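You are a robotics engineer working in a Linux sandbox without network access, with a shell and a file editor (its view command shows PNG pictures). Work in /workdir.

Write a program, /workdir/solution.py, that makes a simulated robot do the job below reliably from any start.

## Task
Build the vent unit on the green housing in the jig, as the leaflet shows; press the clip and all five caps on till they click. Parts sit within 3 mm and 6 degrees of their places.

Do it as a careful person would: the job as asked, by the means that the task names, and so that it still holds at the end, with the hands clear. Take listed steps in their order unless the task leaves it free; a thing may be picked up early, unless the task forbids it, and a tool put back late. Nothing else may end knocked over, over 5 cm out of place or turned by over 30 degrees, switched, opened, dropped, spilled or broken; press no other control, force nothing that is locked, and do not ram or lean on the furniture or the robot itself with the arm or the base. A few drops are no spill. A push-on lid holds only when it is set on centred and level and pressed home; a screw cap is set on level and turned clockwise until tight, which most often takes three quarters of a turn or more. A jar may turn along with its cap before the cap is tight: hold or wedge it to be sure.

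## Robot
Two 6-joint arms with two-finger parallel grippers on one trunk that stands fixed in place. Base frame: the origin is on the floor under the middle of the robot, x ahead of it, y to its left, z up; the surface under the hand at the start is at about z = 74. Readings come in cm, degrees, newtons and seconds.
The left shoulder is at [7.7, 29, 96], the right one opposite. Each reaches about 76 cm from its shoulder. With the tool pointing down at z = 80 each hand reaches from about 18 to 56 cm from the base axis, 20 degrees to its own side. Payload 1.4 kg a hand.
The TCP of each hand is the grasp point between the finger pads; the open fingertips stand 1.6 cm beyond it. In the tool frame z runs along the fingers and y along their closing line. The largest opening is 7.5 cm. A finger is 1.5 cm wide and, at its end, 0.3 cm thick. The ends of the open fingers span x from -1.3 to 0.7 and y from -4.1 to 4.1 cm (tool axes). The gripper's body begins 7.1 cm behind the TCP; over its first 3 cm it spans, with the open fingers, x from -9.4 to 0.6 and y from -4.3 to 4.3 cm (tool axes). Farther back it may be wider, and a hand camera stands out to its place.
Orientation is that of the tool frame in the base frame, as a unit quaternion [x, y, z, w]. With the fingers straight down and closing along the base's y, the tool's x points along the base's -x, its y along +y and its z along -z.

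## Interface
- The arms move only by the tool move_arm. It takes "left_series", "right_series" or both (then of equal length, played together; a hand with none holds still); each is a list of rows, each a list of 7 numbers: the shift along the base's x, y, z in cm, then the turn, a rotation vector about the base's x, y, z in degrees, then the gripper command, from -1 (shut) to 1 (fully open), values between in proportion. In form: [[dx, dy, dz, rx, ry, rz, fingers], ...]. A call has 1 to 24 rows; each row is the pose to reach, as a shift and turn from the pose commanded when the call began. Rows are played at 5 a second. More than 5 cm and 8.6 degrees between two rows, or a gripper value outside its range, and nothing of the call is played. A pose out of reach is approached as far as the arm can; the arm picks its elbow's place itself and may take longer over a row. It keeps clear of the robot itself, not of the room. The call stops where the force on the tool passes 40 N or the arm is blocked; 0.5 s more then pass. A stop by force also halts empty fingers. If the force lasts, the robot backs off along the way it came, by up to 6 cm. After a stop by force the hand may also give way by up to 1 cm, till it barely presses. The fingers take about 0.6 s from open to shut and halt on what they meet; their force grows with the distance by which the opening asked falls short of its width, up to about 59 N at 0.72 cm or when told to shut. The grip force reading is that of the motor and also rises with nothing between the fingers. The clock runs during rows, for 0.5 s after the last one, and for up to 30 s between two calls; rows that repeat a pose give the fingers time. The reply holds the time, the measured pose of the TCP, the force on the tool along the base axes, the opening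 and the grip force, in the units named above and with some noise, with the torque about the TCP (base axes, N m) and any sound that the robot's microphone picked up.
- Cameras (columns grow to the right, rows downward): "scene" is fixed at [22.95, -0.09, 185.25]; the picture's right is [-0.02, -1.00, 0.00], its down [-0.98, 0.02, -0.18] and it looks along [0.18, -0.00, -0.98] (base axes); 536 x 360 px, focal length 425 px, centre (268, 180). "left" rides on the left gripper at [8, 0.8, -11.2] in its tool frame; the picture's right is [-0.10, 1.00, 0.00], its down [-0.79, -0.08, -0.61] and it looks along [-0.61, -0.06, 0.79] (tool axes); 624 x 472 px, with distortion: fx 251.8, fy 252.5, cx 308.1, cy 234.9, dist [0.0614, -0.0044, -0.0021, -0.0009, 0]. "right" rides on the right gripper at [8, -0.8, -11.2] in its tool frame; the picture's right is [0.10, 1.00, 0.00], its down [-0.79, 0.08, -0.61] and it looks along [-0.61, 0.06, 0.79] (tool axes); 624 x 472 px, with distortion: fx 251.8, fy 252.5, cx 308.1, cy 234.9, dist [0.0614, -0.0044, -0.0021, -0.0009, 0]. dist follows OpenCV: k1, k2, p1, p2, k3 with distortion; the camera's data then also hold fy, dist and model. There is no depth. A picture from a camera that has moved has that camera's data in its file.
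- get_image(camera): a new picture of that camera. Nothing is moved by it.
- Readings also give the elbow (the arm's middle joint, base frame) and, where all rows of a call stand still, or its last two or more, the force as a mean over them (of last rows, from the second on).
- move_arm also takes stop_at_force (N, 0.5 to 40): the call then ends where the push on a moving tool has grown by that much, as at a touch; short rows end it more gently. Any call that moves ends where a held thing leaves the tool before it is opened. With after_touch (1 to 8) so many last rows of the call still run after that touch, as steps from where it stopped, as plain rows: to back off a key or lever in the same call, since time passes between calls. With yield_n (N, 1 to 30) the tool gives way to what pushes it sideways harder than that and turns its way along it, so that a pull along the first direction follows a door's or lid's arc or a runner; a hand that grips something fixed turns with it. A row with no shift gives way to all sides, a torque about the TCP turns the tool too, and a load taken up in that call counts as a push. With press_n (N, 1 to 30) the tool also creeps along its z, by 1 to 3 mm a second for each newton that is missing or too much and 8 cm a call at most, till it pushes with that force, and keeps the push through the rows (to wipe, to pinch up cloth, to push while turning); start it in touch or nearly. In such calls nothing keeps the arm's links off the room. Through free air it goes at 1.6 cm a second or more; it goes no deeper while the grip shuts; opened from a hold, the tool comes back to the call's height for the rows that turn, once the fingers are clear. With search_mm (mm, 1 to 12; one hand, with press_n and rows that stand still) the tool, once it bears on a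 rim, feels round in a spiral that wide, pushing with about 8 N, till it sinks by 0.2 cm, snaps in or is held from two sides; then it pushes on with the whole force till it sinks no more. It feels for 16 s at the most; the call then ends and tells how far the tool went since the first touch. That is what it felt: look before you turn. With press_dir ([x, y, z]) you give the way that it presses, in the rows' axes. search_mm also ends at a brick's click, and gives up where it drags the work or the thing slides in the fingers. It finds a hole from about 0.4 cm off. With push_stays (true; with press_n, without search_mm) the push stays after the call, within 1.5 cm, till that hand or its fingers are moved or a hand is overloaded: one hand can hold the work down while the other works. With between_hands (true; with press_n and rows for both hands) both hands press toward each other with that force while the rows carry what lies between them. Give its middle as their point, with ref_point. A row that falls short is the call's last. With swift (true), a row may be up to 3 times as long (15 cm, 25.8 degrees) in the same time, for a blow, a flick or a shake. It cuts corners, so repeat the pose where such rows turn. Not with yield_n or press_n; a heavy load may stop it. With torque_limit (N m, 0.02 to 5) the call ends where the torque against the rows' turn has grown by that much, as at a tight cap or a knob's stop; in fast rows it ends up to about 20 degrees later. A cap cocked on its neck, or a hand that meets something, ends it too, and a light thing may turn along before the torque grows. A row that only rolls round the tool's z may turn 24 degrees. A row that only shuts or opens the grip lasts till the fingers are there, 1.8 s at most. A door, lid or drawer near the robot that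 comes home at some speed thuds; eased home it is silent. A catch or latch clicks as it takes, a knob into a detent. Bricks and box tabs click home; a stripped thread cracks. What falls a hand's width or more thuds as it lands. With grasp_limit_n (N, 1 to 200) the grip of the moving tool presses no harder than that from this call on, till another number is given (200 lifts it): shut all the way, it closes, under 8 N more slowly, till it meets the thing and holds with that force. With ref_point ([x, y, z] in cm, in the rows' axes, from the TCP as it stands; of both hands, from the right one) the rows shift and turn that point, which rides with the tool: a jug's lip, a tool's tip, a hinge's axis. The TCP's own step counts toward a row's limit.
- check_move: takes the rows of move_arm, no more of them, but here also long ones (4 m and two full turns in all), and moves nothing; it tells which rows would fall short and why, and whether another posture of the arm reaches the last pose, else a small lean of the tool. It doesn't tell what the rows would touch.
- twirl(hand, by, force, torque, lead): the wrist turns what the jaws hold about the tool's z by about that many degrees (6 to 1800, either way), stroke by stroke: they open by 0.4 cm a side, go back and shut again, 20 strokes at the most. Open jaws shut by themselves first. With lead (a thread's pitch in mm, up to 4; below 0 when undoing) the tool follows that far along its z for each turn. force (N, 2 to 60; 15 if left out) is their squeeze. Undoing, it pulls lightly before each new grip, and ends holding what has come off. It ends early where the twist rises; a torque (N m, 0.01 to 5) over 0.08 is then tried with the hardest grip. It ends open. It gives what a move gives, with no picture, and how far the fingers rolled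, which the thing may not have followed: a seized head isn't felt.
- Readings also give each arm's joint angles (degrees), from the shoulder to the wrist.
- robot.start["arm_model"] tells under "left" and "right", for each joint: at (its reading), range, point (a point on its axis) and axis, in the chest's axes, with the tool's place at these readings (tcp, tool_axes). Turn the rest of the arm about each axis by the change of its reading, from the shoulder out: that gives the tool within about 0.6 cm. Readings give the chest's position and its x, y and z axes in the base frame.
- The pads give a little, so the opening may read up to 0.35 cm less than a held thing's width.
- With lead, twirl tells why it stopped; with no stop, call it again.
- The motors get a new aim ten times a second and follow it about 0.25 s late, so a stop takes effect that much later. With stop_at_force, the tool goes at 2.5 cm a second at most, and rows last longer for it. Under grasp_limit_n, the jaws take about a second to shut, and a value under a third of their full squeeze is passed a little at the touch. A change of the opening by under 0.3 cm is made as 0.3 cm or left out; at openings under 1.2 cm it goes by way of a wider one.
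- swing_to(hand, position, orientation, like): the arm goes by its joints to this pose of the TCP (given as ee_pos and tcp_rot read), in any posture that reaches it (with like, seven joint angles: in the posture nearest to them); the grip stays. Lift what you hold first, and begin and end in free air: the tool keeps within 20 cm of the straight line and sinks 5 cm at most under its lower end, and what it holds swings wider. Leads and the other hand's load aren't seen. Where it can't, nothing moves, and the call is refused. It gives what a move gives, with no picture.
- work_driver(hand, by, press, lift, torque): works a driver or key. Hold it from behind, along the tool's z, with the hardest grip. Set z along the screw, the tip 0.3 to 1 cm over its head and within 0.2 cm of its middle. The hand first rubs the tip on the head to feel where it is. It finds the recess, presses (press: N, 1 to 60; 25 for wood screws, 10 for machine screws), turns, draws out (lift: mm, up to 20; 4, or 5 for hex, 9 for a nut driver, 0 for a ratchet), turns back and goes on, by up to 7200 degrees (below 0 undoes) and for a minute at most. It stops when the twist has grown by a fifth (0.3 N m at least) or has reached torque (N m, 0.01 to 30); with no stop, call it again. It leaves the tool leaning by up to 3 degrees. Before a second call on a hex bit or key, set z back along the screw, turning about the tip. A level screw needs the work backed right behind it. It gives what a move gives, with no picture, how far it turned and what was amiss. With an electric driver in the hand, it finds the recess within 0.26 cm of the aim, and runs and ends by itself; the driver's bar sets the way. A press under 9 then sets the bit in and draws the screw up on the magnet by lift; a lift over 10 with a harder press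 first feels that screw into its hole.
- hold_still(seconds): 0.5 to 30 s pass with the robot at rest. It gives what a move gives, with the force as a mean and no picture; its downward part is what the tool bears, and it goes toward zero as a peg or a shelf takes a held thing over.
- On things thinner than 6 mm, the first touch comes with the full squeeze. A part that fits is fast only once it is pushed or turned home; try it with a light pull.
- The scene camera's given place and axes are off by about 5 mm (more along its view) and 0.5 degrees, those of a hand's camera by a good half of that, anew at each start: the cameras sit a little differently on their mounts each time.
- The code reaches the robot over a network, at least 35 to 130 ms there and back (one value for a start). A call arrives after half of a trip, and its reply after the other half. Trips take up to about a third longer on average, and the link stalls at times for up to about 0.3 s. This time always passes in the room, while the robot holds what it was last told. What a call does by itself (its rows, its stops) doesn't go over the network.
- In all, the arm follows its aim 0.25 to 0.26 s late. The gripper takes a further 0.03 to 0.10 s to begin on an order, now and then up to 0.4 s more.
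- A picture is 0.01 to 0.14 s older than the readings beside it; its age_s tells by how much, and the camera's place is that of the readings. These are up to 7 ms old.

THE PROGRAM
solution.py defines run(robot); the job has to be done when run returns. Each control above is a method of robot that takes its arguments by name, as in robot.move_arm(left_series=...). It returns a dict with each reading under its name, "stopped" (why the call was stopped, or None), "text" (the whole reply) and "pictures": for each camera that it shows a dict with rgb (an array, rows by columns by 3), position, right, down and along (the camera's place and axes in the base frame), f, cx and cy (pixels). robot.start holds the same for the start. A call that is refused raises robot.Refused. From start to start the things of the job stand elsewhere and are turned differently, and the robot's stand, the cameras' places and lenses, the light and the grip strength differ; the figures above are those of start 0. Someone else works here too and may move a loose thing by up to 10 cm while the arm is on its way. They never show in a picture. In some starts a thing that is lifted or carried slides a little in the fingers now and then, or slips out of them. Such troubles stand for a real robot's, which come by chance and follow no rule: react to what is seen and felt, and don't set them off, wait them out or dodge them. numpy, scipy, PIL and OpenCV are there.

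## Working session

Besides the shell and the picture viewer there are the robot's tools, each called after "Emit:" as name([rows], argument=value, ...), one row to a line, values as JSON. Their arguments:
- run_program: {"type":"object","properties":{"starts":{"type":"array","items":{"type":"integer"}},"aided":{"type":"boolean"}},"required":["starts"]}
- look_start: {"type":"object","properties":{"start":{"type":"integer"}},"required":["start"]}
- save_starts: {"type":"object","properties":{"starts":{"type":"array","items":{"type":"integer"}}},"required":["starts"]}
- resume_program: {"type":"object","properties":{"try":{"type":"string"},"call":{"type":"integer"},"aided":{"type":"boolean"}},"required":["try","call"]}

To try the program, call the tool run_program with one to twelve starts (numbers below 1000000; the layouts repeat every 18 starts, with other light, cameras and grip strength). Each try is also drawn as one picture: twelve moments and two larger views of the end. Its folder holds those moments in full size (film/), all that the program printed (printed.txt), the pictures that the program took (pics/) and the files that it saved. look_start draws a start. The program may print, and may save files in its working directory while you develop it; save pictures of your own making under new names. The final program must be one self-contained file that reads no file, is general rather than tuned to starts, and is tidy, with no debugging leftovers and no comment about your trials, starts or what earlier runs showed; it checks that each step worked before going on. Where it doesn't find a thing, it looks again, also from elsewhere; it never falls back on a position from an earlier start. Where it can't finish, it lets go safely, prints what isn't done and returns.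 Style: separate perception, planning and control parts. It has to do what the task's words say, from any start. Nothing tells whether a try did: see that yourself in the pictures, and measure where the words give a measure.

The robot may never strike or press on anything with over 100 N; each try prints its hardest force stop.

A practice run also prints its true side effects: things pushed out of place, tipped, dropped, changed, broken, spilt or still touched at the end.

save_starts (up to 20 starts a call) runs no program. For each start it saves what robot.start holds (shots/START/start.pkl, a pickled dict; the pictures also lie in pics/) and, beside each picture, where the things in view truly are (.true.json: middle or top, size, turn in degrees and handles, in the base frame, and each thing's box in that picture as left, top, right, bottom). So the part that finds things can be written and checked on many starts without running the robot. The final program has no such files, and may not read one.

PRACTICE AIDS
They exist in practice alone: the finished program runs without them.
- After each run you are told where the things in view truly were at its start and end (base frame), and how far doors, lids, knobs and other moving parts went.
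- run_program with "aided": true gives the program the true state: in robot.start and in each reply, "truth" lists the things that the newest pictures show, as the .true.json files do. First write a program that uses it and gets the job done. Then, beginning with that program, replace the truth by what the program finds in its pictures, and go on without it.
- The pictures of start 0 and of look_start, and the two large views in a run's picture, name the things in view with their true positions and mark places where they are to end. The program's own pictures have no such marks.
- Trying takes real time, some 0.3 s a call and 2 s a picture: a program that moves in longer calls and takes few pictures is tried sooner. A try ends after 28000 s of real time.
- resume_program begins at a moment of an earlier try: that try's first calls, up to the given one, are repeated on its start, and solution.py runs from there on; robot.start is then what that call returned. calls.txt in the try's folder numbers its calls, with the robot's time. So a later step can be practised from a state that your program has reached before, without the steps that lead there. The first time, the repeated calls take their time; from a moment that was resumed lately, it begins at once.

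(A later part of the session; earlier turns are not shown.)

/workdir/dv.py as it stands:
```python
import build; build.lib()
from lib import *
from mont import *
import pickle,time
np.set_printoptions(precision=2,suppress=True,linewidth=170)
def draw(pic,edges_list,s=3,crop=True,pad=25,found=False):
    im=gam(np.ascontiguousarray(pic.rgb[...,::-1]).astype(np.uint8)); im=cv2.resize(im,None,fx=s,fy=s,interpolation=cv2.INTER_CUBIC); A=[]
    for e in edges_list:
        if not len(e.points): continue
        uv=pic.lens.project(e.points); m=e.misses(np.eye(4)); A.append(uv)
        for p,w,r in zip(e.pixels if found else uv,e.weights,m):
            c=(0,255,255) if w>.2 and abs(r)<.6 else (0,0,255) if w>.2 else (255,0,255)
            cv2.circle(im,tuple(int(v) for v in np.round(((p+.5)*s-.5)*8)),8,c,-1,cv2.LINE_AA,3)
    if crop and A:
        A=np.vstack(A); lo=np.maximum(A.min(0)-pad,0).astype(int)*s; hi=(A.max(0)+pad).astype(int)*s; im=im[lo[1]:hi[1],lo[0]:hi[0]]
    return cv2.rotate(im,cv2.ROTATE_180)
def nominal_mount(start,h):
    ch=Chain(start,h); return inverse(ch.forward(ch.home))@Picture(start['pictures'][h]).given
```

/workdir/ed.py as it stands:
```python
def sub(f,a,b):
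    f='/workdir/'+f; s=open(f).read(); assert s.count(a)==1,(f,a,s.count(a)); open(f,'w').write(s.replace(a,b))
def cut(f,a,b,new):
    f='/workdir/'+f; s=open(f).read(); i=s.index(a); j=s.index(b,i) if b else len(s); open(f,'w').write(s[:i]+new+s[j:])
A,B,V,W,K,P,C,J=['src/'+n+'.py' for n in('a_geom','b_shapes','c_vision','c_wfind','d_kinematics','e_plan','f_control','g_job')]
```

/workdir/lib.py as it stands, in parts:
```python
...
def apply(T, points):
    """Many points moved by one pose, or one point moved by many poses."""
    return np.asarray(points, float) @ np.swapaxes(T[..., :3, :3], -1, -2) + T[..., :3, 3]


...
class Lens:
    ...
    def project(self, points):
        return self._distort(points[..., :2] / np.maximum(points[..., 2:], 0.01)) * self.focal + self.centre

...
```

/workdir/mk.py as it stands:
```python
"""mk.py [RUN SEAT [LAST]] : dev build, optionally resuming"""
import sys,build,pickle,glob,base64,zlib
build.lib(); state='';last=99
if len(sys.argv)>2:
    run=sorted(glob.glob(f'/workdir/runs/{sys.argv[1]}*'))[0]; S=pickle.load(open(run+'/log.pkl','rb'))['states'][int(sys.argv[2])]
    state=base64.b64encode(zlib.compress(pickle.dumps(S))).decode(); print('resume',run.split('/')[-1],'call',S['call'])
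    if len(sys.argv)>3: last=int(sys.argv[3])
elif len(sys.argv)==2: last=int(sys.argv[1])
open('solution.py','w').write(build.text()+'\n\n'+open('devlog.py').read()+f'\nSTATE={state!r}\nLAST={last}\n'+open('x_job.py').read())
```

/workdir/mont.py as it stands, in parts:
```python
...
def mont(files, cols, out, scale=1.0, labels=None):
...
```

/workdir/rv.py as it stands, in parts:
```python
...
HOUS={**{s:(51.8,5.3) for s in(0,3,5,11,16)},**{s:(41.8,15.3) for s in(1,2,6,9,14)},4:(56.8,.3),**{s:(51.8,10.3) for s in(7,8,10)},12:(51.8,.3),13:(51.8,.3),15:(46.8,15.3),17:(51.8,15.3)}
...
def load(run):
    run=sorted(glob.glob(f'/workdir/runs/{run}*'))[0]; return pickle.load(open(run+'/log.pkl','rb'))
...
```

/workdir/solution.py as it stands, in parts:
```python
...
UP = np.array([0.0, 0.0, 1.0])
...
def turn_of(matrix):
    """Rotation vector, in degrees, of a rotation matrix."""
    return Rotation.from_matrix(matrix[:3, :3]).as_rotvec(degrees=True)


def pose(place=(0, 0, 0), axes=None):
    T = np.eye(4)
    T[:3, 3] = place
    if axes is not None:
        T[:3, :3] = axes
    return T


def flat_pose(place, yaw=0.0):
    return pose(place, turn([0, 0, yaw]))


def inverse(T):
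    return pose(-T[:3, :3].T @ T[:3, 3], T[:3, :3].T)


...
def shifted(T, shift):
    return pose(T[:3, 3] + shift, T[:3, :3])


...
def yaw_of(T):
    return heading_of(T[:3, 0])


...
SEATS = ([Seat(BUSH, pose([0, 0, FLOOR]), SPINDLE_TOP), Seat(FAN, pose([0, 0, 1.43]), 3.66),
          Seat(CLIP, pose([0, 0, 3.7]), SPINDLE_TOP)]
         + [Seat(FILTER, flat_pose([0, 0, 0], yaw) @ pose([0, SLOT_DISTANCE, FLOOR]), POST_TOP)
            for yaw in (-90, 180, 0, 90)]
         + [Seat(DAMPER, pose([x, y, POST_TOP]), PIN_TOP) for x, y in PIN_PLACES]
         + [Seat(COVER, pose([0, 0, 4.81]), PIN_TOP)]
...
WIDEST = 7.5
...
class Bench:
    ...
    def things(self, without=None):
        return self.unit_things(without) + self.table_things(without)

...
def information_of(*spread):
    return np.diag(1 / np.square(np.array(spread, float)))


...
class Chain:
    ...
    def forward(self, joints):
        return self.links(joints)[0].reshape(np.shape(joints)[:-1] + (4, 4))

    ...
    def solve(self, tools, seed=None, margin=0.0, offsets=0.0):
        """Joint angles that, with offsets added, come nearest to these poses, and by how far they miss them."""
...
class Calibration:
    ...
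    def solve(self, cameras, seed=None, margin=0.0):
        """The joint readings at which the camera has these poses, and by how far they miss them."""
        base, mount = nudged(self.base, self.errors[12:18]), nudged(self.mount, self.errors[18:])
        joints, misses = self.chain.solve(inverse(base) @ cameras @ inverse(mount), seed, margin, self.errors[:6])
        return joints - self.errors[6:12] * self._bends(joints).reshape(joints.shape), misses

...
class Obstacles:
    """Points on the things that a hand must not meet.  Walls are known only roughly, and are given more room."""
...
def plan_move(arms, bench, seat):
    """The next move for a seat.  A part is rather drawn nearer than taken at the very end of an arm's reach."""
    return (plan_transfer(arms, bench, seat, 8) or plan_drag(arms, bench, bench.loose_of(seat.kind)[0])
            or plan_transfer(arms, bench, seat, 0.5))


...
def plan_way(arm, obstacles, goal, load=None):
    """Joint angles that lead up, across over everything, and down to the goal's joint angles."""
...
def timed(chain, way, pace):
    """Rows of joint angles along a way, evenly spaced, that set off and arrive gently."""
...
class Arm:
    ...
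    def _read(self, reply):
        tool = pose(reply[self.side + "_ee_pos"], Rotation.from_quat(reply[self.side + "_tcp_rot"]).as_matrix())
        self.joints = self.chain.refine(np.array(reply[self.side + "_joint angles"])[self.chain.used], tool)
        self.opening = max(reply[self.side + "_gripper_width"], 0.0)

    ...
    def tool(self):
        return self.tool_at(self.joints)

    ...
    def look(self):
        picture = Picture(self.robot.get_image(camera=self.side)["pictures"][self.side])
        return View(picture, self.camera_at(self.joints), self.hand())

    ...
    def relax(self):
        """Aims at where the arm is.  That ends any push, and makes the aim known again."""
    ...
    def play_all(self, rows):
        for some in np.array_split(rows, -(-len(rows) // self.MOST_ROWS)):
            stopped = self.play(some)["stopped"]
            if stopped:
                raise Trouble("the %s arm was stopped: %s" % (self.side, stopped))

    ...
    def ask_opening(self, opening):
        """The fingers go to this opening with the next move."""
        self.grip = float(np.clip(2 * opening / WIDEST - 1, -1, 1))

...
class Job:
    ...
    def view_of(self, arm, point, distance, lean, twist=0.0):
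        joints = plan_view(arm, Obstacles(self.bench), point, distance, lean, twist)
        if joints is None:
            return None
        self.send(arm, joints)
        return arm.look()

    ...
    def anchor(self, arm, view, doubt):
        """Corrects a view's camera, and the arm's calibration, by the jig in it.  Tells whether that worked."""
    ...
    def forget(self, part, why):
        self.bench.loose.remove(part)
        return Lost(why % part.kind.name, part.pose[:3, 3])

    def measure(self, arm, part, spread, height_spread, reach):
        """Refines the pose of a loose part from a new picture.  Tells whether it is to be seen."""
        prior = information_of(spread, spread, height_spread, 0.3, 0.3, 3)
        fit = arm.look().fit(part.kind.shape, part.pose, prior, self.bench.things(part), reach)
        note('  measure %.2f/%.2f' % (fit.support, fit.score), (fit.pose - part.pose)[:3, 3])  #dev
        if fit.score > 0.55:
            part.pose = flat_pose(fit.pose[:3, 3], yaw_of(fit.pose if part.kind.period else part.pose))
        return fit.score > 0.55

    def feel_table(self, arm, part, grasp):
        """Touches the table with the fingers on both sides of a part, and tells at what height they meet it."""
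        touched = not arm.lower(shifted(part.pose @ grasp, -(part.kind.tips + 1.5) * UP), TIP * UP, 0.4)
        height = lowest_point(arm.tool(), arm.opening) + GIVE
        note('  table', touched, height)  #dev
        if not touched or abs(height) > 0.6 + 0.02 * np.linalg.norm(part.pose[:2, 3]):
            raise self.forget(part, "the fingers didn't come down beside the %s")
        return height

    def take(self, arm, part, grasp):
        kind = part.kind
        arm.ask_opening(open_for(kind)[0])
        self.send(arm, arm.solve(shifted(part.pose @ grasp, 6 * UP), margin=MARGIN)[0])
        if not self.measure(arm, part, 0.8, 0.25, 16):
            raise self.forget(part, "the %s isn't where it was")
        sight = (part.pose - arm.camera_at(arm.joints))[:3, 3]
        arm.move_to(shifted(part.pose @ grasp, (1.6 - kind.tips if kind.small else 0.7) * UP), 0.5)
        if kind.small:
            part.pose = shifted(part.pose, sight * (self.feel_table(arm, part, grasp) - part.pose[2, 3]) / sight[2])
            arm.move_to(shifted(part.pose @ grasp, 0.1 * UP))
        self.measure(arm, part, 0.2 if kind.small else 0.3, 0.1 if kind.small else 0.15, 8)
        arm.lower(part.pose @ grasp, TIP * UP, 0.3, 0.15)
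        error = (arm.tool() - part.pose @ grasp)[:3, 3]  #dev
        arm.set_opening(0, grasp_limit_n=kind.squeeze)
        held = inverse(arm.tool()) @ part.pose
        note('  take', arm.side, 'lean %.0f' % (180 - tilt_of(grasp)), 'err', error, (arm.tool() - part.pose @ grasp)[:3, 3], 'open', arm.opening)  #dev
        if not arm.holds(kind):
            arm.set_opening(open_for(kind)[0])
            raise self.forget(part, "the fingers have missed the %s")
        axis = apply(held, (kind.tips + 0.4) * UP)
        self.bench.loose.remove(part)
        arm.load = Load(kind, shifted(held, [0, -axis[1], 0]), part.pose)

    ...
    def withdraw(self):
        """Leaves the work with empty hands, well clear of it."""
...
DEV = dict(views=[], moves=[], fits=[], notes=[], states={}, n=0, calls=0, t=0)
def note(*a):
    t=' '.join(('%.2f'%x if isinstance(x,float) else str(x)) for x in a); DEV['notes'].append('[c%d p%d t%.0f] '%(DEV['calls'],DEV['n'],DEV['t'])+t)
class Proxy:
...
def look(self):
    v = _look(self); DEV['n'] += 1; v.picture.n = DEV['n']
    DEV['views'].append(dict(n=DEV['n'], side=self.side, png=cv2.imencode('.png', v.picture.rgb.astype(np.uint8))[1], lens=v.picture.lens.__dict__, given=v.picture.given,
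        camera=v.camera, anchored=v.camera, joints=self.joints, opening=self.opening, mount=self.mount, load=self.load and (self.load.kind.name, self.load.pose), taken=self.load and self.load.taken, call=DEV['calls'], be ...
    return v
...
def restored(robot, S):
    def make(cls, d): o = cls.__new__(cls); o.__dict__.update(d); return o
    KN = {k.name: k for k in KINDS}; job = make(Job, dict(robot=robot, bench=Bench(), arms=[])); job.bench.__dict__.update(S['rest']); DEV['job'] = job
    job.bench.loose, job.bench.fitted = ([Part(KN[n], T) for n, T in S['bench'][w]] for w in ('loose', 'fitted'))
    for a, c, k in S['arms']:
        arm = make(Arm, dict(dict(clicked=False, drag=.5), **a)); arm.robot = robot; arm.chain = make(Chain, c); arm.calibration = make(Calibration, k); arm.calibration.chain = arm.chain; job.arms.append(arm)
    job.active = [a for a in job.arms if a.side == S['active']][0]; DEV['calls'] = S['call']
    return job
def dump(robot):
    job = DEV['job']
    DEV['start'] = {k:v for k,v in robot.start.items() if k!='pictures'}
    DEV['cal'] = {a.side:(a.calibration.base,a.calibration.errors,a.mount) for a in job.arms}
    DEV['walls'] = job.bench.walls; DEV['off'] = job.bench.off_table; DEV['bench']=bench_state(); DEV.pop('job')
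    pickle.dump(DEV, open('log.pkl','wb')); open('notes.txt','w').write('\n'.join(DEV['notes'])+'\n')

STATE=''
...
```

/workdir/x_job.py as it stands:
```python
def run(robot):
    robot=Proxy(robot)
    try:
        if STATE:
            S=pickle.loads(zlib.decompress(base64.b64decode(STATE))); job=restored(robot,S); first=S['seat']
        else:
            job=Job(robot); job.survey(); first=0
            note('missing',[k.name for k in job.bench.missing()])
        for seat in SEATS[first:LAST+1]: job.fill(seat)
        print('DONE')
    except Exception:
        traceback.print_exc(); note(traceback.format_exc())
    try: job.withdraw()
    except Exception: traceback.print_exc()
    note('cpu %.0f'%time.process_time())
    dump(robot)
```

```bash
cd /workdir && for r in 37 39 40 43 44; do grep -B5 "fingers have missed" runs/034_start$r/notes.txt | cut -c1-150; echo; done; cat > t51.py <<'EOF'
import glob,re,sys,numpy as np,collections
S=collections.defaultdict(list)
for d in sorted(glob.glob('runs/034*'))+sorted(glob.glob('runs/029*')):
    t=open(d+'/notes.txt').read()
    for m in re.finditer(r'\] ([a-z ]+) cost[^\n]*\n((?:(?!\n[^\n]* cost ).)*?) take [^\n]* open ([\d.]+)',t,re.S):
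        ms=re.findall(r'measure ([\d.-]+)/([\d.]+)',m[2])
        if len(ms)==2 and float(m[3])>0.2: S[m[1]].append([float(ms[0][1]),float(ms[1][1])])
for k,v in S.items(): v=np.array(v); print(k,len(v),np.sort(v[:,0])[:5],np.sort(v[:,1])[:5])
EOF
python3 t51.py; grep -A12 "slipped out" runs/034_start38/notes.txt | cut -c1-150
```

```text
[c80 p21 t134] === seat 1
[c80 p21 t134] fan wheel cost 5.4 [ 18.35 -28.9 ] -> [0.   0.   1.43] tilt 0
[c83 p22 t143]   measure 0.93/0.97 [ 0.03  0.28 -0.15]
[c85 p23 t145]   measure 0.00/0.00 [-0.03 -0.   -0.01]
[c90 p23 t151]   take right lean 27 err [ 0.01 -0.01 -0.11] [-0.05 -0.03 -0.47] open 0.00
[c91 p23 t153]   TROUBLE the fingers have missed the fan wheel

[c417 p69 t553] rubber damper cost 5.2 [-17.84  -2.31] -> [5.6  5.6  3.61] tilt 0
[c420 p70 t563]   measure 0.99/0.92 [-0.14 -0.09  0.12]
[c429 p70 t573]   table True 0.07
[c431 p71 t574]   measure 0.01/0.02 [0.14 0.02 0.02]
[c432 p71 t577]   take left lean 21 err [-0.01 -0.02 -0.08] [ 0.01 -0.01 -0.04] open 0.00
[c433 p71 t578]   TROUBLE the fingers have missed the rubber damper

[c705 p102 t920] corner cap cost 8.2 [ 16.   -20.46] -> [-15.   6.   0.] tilt 0
[c707 p103 t924]   measure 0.77/0.91 [0.84 0.27 0.12]
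[c715 p103 t934]   table True 0.18
[c718 p104 t937]   measure 0.66/0.76 [0.1  0.08 0.01]
[c724 p104 t944]   take right lean 42 err [ 0.14  0.04 -0.08] [0.28 0.05 0.13] open 0.00
[c725 p104 t945]   TROUBLE the fingers have missed the corner cap

[c79 p21 t130] === seat 1
[c79 p21 t130] fan wheel cost 6.4 [  2.97 -21.74] -> [0.   0.   1.43] tilt 0
[c82 p22 t138]   measure 0.96/0.96 [ 0.05  0.19 -0.07]
[c84 p23 t141]   measure 0.01/0.05 [ 0.13 -0.29  0.09]
[c89 p23 t147]   take right lean 37 err [0.04 0.04 0.01] [-0.08  0.01 -0.19] open 0.00
[c90 p23 t148]   TROUBLE the fingers have missed the fan wheel

[c36 p16 t62] brass bush cost 2.8 [-13.52   5.82] -> [0.   0.   1.18] tilt 0
[c38 p17 t85]   measure 0.79/0.72 [-0.07  0.1   0.08]
[c47 p17 t95]   table True 0.01
[c49 p18 t97]   measure 0.00/0.00 [ 0.  0. -0.]
[c50 p18 t100]   take left lean 14 err [ 0.1   0.04 -0.08] [-0.03  0.03 -0.09] open 0.00
[c51 p18 t101]   TROUBLE the fingers have missed the brass bush

brass bush 18 [0.74 0.79 0.8  0.81 0.82] [0.68 0.7  0.74 0.74 0.78]
fan wheel 18 [0.8  0.84 0.9  0.9  0.91] [0.69 0.71 0.77 0.79 0.8 ]
spindle clip 28 [0.69 0.71 0.72 0.81 0.81] [0.4  0.52 0.75 0.77 0.78]
filter 71 [0.74 0.84 0.84 0.85 0.85] [0.58 0.68 0.71 0.73 0.74]
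rubber damper 86 [0.84 0.86 0.86 0.86 0.87] [0.53 0.59 0.61 0.65 0.65]
cover 16 [0.97 0.98 0.98 0.99 0.99] [0.82 0.89 0.9  0.92 0.92]
corner cap 78 [0.77 0.77 0.78 0.82 0.83] [0.42 0.73 0.75 0.78 0.78]
dust cap 21 [0.74 0.86 0.89 0.92 0.93] [0.82 0.82 0.85 0.86 0.87]
[c140 p29 t201]   TROUBLE the spindle clip has slipped out of the fingers
[c143 p30 t207] spindle clip cost 2.9 [-14.62  -5.41] -> [0.  0.  3.7] tilt 0
[c145 p31 t210]   measure 0.83/0.90 [ 0.02 -0.16 -0.12]
[c153 p31 t219]   table True 0.11
[c155 p32 t221]   measure 0.73/0.84 [-0.04 -0.13 -0.  ]
[c158 p32 t224]   take left lean 0 err [ 0.07  0.03 -0.  ] [ 0.06  0.03 -0.12] open 1.69
[c160 p33 t228]   load 0.65/0.88 34 [-0.01  0.    0.06 -0.01  0.27 -0.  ] moved [-0.01  0.    0.06] anchor True [-0.04 -0.02 -0.01]
[c166 p34 t233]   load 0.66/0.77 31 [ 0.02  0.    0.   -0.19 -0.29  0.01] moved [ 0.03 -0.01 -0.05] anchor True [0.01 0.02 0.04]
[c171 p34 t237]   gate [-0.07  0.01  4.45 -0.41 -0.57  0.06]
[c176 p34 t241]   down [ 0.12  0.    3.8  -0.43 -0.72  0.09] 0.30
[c177 p34 t242]     push 7 False [-0.03  0.   -0.03] [0.  0.  6.2]
[c178 p34 t243]     push 12 False [-0.03  0.02 -0.14] [ 0.2  0.3 10.1]
[c179 p34 t244]     push 16 False [-0.05 -0.01 -0.22] [-0.8 -0.2 14.3]
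```

```bash
cd /workdir && grep -A6 "fingers have missed" runs/034_start40/notes.txt | cut -c1-150; python3 - <<'EOF'
from rv import *
D=load('034_start40')
for n in (103,104,105,106):
    v=D['views'][n-1]; print(n,[ (t['centre'],t.get('tilt')) for t in v['truth'] if t['name']=='corner cap' and t['centre'][2]<76])
print([k for k in D['views'][103]['truth'][0]])
EOF
```

```text
[c725 p104 t945]   TROUBLE the fingers have missed the corner cap
[c730 p106 t952] corner cap cost 9.7 [ 17.12 -20.13] -> [-15.   6.   0.] tilt 0
[c733 p107 t959]   measure 0.79/0.89 [ 0.24 -0.15  0.07]
[c743 p107 t970]   table True -0.01
[c745 p108 t972]   measure 0.77/0.84 [-0.12  0.01 -0.08]
[c751 p108 t978]   take right lean 46 err [-0.07  0.04 -0.29] [-0.12  0.03 -0.22] open 1.49
[c766 p108 t998] corner cap cost 3.4 [-14.54   6.57] -> [-5.6   5.6   5.07] tilt 0
103 [([73.0, -19.6, 74.7], 0)]
104 [([73.0, -19.6, 74.7], 0)]
105 [([73.5, -19.7, 74.7], 0)]
106 [([73.5, -19.7, 74.7], 0)]
['name', 'centre', 'size', 'yaw', 'tilt', 'foot_top_z']
```

```bash
cd /workdir && cat > e5.py <<'EOF'
from ed import *
cut(J,"    def measure(","    def feel_table",'''    def measure(self, arm, part, spread, height_spread, reach):
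        """Refines the pose of a loose part from a new picture.  Tells how much of its outline is to be seen."""
        prior = information_of(spread, spread, height_spread, 0.3, 0.3, 3)
        fit = arm.look().fit(part.kind.shape, part.pose, prior, self.bench.things(part), reach)
        note('  measure %.2f/%.2f' % (fit.support, fit.score), (fit.pose - part.pose)[:3, 3])  #dev
        if fit.score > 0.55:
            part.pose = flat_pose(fit.pose[:3, 3], yaw_of(fit.pose if part.kind.period else part.pose))
        return fit.score

''')
s=open(J).read()
s=s.replace("if not self.measure(arm, part, 0.8, 0.25, 16):","if self.measure(arm, part, 0.8, 0.25, 16) < 0.55:")
s=s.replace("""        self.measure(arm, part, 0.2 if kind.small else 0.3, 0.1 if kind.small else 0.15, 8)
""","""        if self.measure(arm, part, 0.2 if kind.small else 0.3, 0.1 if kind.small else 0.15, 8) < 0.2:
            raise self.forget(part, "the %s isn't where it was")
""")
open(J,'w').write(s)
EOF
python3 e5.py
cat > x_drop.py <<'EOF'

rng=np.random.default_rng(SEED)
def drop_on_way(job,arm,goal,share):
    way=plan_way(arm,Obstacles(job.bench),goal,arm.load); arm.correction=np.eye(4)
    rows=timed(arm.chain,np.vstack([arm.aim,way]),1.0)
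    k=int(np.clip(share*len(rows),1,len(rows)-1)); load=arm.load
    if k>20: arm.play_all(rows[:k-18]); rows=rows[k-18:]; k=18
    rows=rows[:k+2]
    begin=arm.chain.forward(arm.aim); g=2*(load.kind.width+0.7)/WIDEST-1
    series=[[float(v) for v in (*(tool-begin)[:3,3],*turn_of(tool@inverse(begin)),arm.grip if i<k-1 else g)] for i,tool in enumerate(arm.chain.forward(np.array(rows)))]
    arm._read(arm.robot.move_arm(**{arm.side+'_series':series})); arm.aim=rows[-1]; arm.load=None; arm.ask_opening(0)
    arm.relax(); arm._read(arm.robot.hold_still(seconds=1))
    return (arm.tool()@load.pose)[:3,3]
def run(robot):
    robot=Proxy(robot)
    S=pickle.loads(zlib.decompress(base64.b64decode(STATE))); job=restored(robot,S); DEV['drops']=[]
    for k in WHICH:
      try:
        seat=SEATS[k]; tr=plan_move(job.arms,job.bench,seat)
        if not isinstance(tr,Transfer): note('skip',k); continue
        arm=tr.arm; job.take(arm,tr.part,tr.grasp)
        above=tr.place@pose((seat.entry+2.0-tr.place[2,3])*UP) if tr.seat else shifted(tr.place,2.5*UP)
        share=rng.uniform(0.15,1.0)
        p=drop_on_way(job,arm,arm.solve(above@inverse(arm.load.pose),margin=1)[0],share)
        ns=[]
        for d,l,t in((30,0,0),(20,15,35),(20,15,-35)):
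            v=job.view_of(arm,p*[1,1,0],d,l,t)
            if v: ok=job.anchor(arm,v,2); ns.append(DEV['n'])
        DEV['drops'].append(dict(kind=seat.kind.name,point=p,views=ns,share=share)); note('DROP',seat.kind.name,'%.2f'%share,p,ns)
      except Exception: note(traceback.format_exc())
    job.withdraw(); dump(robot)
EOF
python3 mk.py 034_start36 2 && echo "SEED=1;WHICH=[2,3,4,5,6,7,8,9,10,12,13,14,15,16,11]" >> solution.py && cat x_drop.py >> solution.py
```

```text
resume 034_start36 call 119
```

Emit:
resume_program(try="034_start36", call=119, aided=true)

```text
start 36: the program ran to its end; ended at 674 s after 331 calls; force stops 0; side effects: none; picture: runs/035_start36/film.png
truly, at the start (base frame, cm): brass bush middle [35.5, 9.0, 75.2], turned 87.0 degrees; fan wheel middle [65.0, -15.2, 75.1], turned 89.0 degrees; pleated filter middle [60.8, 38.0, 76.9], turned 0.0 degrees; rubber damper middle [52.8, -20.4, 74.6], turned -59.0 degrees; pleated filter middle [60.8, 33.5, 76.9], turned 0.0 degrees; rubber damper middle [43.9, -9.7, 74.6], turned -68.0 degrees; pleated filter middle [60.8, 29.0, 76.9], turned 0.0 degrees; rubber damper middle [38.4, -28.3, 74.6], turned -94.0 degrees; pleated filter middle [60.8, 24.5, 76.9], turned 0.0 degrees; rubber damper middle [33.5, -29.6, 74.6], turned 98.0 degrees; slotted vent cover middle [42.5, 35.9, 75.0], turned -126.0 degrees; spindle clip middle [65.6, 4.6, 74.5], turned 120.0 degrees; corner cap middle [36.4, 3.7, 74.7], turned 148.0 degrees; corner cap middle [48.3, -46.4, 74.7], turned 6.0 degrees; corner cap middle [47.6, -21.4, 74.7], turned -20.0 degrees; corner cap middle [48.6, -12.1, 74.7], turned 91.0 degrees
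truly, at the end (base frame, cm): brass bush middle [51.9, 5.3, 76.4], turned 98.0 degrees; fan wheel middle [51.9, 5.3, 76.6], turned 118.0 degrees; pleated filter middle [54.7, 6.8, 76.9], turned -76.0 degrees; rubber damper middle [36.6, -4.6, 74.6], turned -19.0 degrees; pleated filter middle [56.3, 20.9, 74.9], turned -32.0 degrees; rubber damper middle [49.0, -6.9, 74.6], turned -69.0 degrees; pleated filter middle [60.7, 29.0, 76.9], turned 0.0 degrees; rubber damper middle [44.7, -24.0, 74.6], turned 153.0 degrees; pleated filter middle [52.6, 14.0, 75.2], turned 37.0 degrees; rubber damper middle [37.1, -19.1, 74.6], turned 123.0 degrees; slotted vent cover middle [43.6, 34.5, 75.0], turned -129.0 degrees; spindle clip middle [52.7, 18.7, 74.9], turned 78.0 degrees; corner cap middle [51.6, 7.2, 77.0], turned 134.0 degrees; corner cap middle [52.9, -28.0, 74.7], turned 28.0 degrees; corner cap middle [47.4, -21.5, 74.7], turned -20.0 degrees; corner cap middle [53.2, -8.1, 74.7], turned -83.0 degrees
```

```bash
cd /workdir && grep -E "DROP|Error|skip|Lost" runs/035*/notes.txt | cut -c1-150; cat > t52.py <<'EOF'
from rv import *
D=load(sys.argv[1]); H=np.array([*HOUS[int(glob.glob(f'runs/{sys.argv[1]}*')[0].split('start')[1])%18],74])
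TN={'filter':'pleated filter','cover':'slotted vent cover'}
ims=[];lab=[]
for d in D['drops']:
    v=D['views'][d['views'][-1]-1]; name=TN.get(d['kind'],d['kind'])
    ts=[t for n in d['views'] for t in D['views'][n-1]['truth'] if t['name']==name]
    if not ts: print(d['kind'],'unseen'); continue
    known=[T[:2,3] for n,T in v['bench']['loose']+v['bench']['fitted'] if n==d['kind']]
    ts=[t for t in ts if all(np.linalg.norm(np.array(t['centre'])[:2]-H[:2]-k)>1 for k in known)] or ts
    t=min(ts,key=lambda t:np.linalg.norm((np.array(t['centre'])-H-d['point'])[:2])); c=np.array(t['centre'])-H
    print(d['kind'],'drop',d['point'].round(1),'->',c.round(1),'tilt',t['tilt'],'yaw',t['yaw'])
    V=view_of(v); uv=V.picture.lens.project(apply(inverse(V.camera),c)).round().astype(int); r=90 if d['kind'] in('filter','cover','fan wheel') else 45
    im=gam(cv2.imdecode(v['png'],1)[...,::-1].copy()); im=cv2.getRectSubPix(im,(2*r,2*r),tuple(float(x) for x in uv))
    ims.append(cv2.rotate(cv2.resize(im,(270,270),interpolation=cv2.INTER_CUBIC),cv2.ROTATE_180)); lab.append('%s %d'%(d['kind'],t['tilt']))
mont(ims,5,'/workdir/v/m.png',1,lab)
EOF
python3 t52.py 035
```

```text
[c143 p5 t217] DROP spindle clip 0.59 [-4.64  8.87  7.93] [3, 4, 5]
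[c162 p10 t250] DROP filter 0.96 [5.73 0.19 6.02] [8, 9, 10]
[c181 p15 t276] DROP filter 0.27 [ 8.32 17.42  7.54] [13, 14, 15]
[c199 p20 t301] DROP filter 0.96 [0.1  6.3  6.05] [18, 19, 20]
[c219 p25 t328] DROP filter 0.42 [ 4.25 15.17  8.  ] [23, 24, 25]
[c242 p30 t365] DROP rubber damper 0.51 [ 0.25 -9.97  8.97] [28, 29, 30]
[c265 p35 t400] DROP rubber damper 0.85 [-17.71  -8.95   4.09] [33, 34, 35]
[c287 p40 t433] DROP rubber damper 0.50 [ -5.72 -21.08   9.14] [38, 39, 40]
[c311 p45 t466] DROP rubber damper 0.62 [-15.47 -16.19   8.42] [43, 44, 45]
[c336 p50 t502] DROP corner cap 0.17 [ -2.32 -25.11   8.51] [48, 49, 50]
[c361 p55 t541] DROP corner cap 0.79 [4.19 4.19 8.33] [53, 54, 55]
[c384 p60 t575] DROP corner cap 0.61 [  1.04 -22.31   8.31] [58, 59, 60]
[c406 p65 t605] DROP corner cap 0.43 [-1.99 -7.28  8.64] [63, 64, 65]
[c432 p70 t644] DROP dust cap 0.82 [-0.12 -0.12  8.45] [68, 69, 70]
[c449 p75 t671] DROP cover 0.41 [-3.29 22.33  8.7 ] [73, 74, 75]
spindle clip drop [-4.6  8.9  7.9] -> [ 1.7 10.9  0.9] tilt 90 yaw -180.0
filter drop [5.7 0.2 6. ] -> [3.4 1.6 3.4] tilt 104 yaw -73.0
filter drop [ 8.3 17.4  7.5] -> [ 8.9 23.7  2.9] tilt 0 yaw 0.0
filter drop [0.1 6.3 6. ] -> [0.8 8.7 1.2] tilt 83 yaw 37.0
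filter drop [ 4.3 15.2  8. ] -> [ 4.5 15.6  0.9] tilt 113 yaw -32.0
rubber damper drop [  0.2 -10.    9. ] -> [ -2.8 -12.2   0.6] tilt 0 yaw -69.0
rubber damper drop [-17.7  -9.    4.1] -> [-15.2  -9.9   0.6] tilt 0 yaw -19.0
rubber damper drop [ -5.7 -21.1   9.1] -> [ -7.1 -29.3   0.6] tilt 180 yaw 153.0
rubber damper drop [-15.5 -16.2   8.4] -> [-15.2  -9.9   0.6] tilt 0 yaw -19.0
corner cap drop [ -2.3 -25.1   8.5] -> [ -4.4 -26.8   0.7] tilt 0 yaw -20.0
corner cap drop [4.2 4.2 8.3] -> [-0.2  1.9  3. ] tilt 52 yaw 134.0
corner cap drop [  1.  -22.3   8.3] -> [ -4.4 -26.8   0.7] tilt 0 yaw -20.0
corner cap drop [-2.  -7.3  8.6] -> [  1.4 -13.4   0.7] tilt 180 yaw -83.0
dust cap unseen
cover drop [-3.3 22.3  8.7] -> [-8.2 29.2  1. ] tilt 0 yaw -129.0
```

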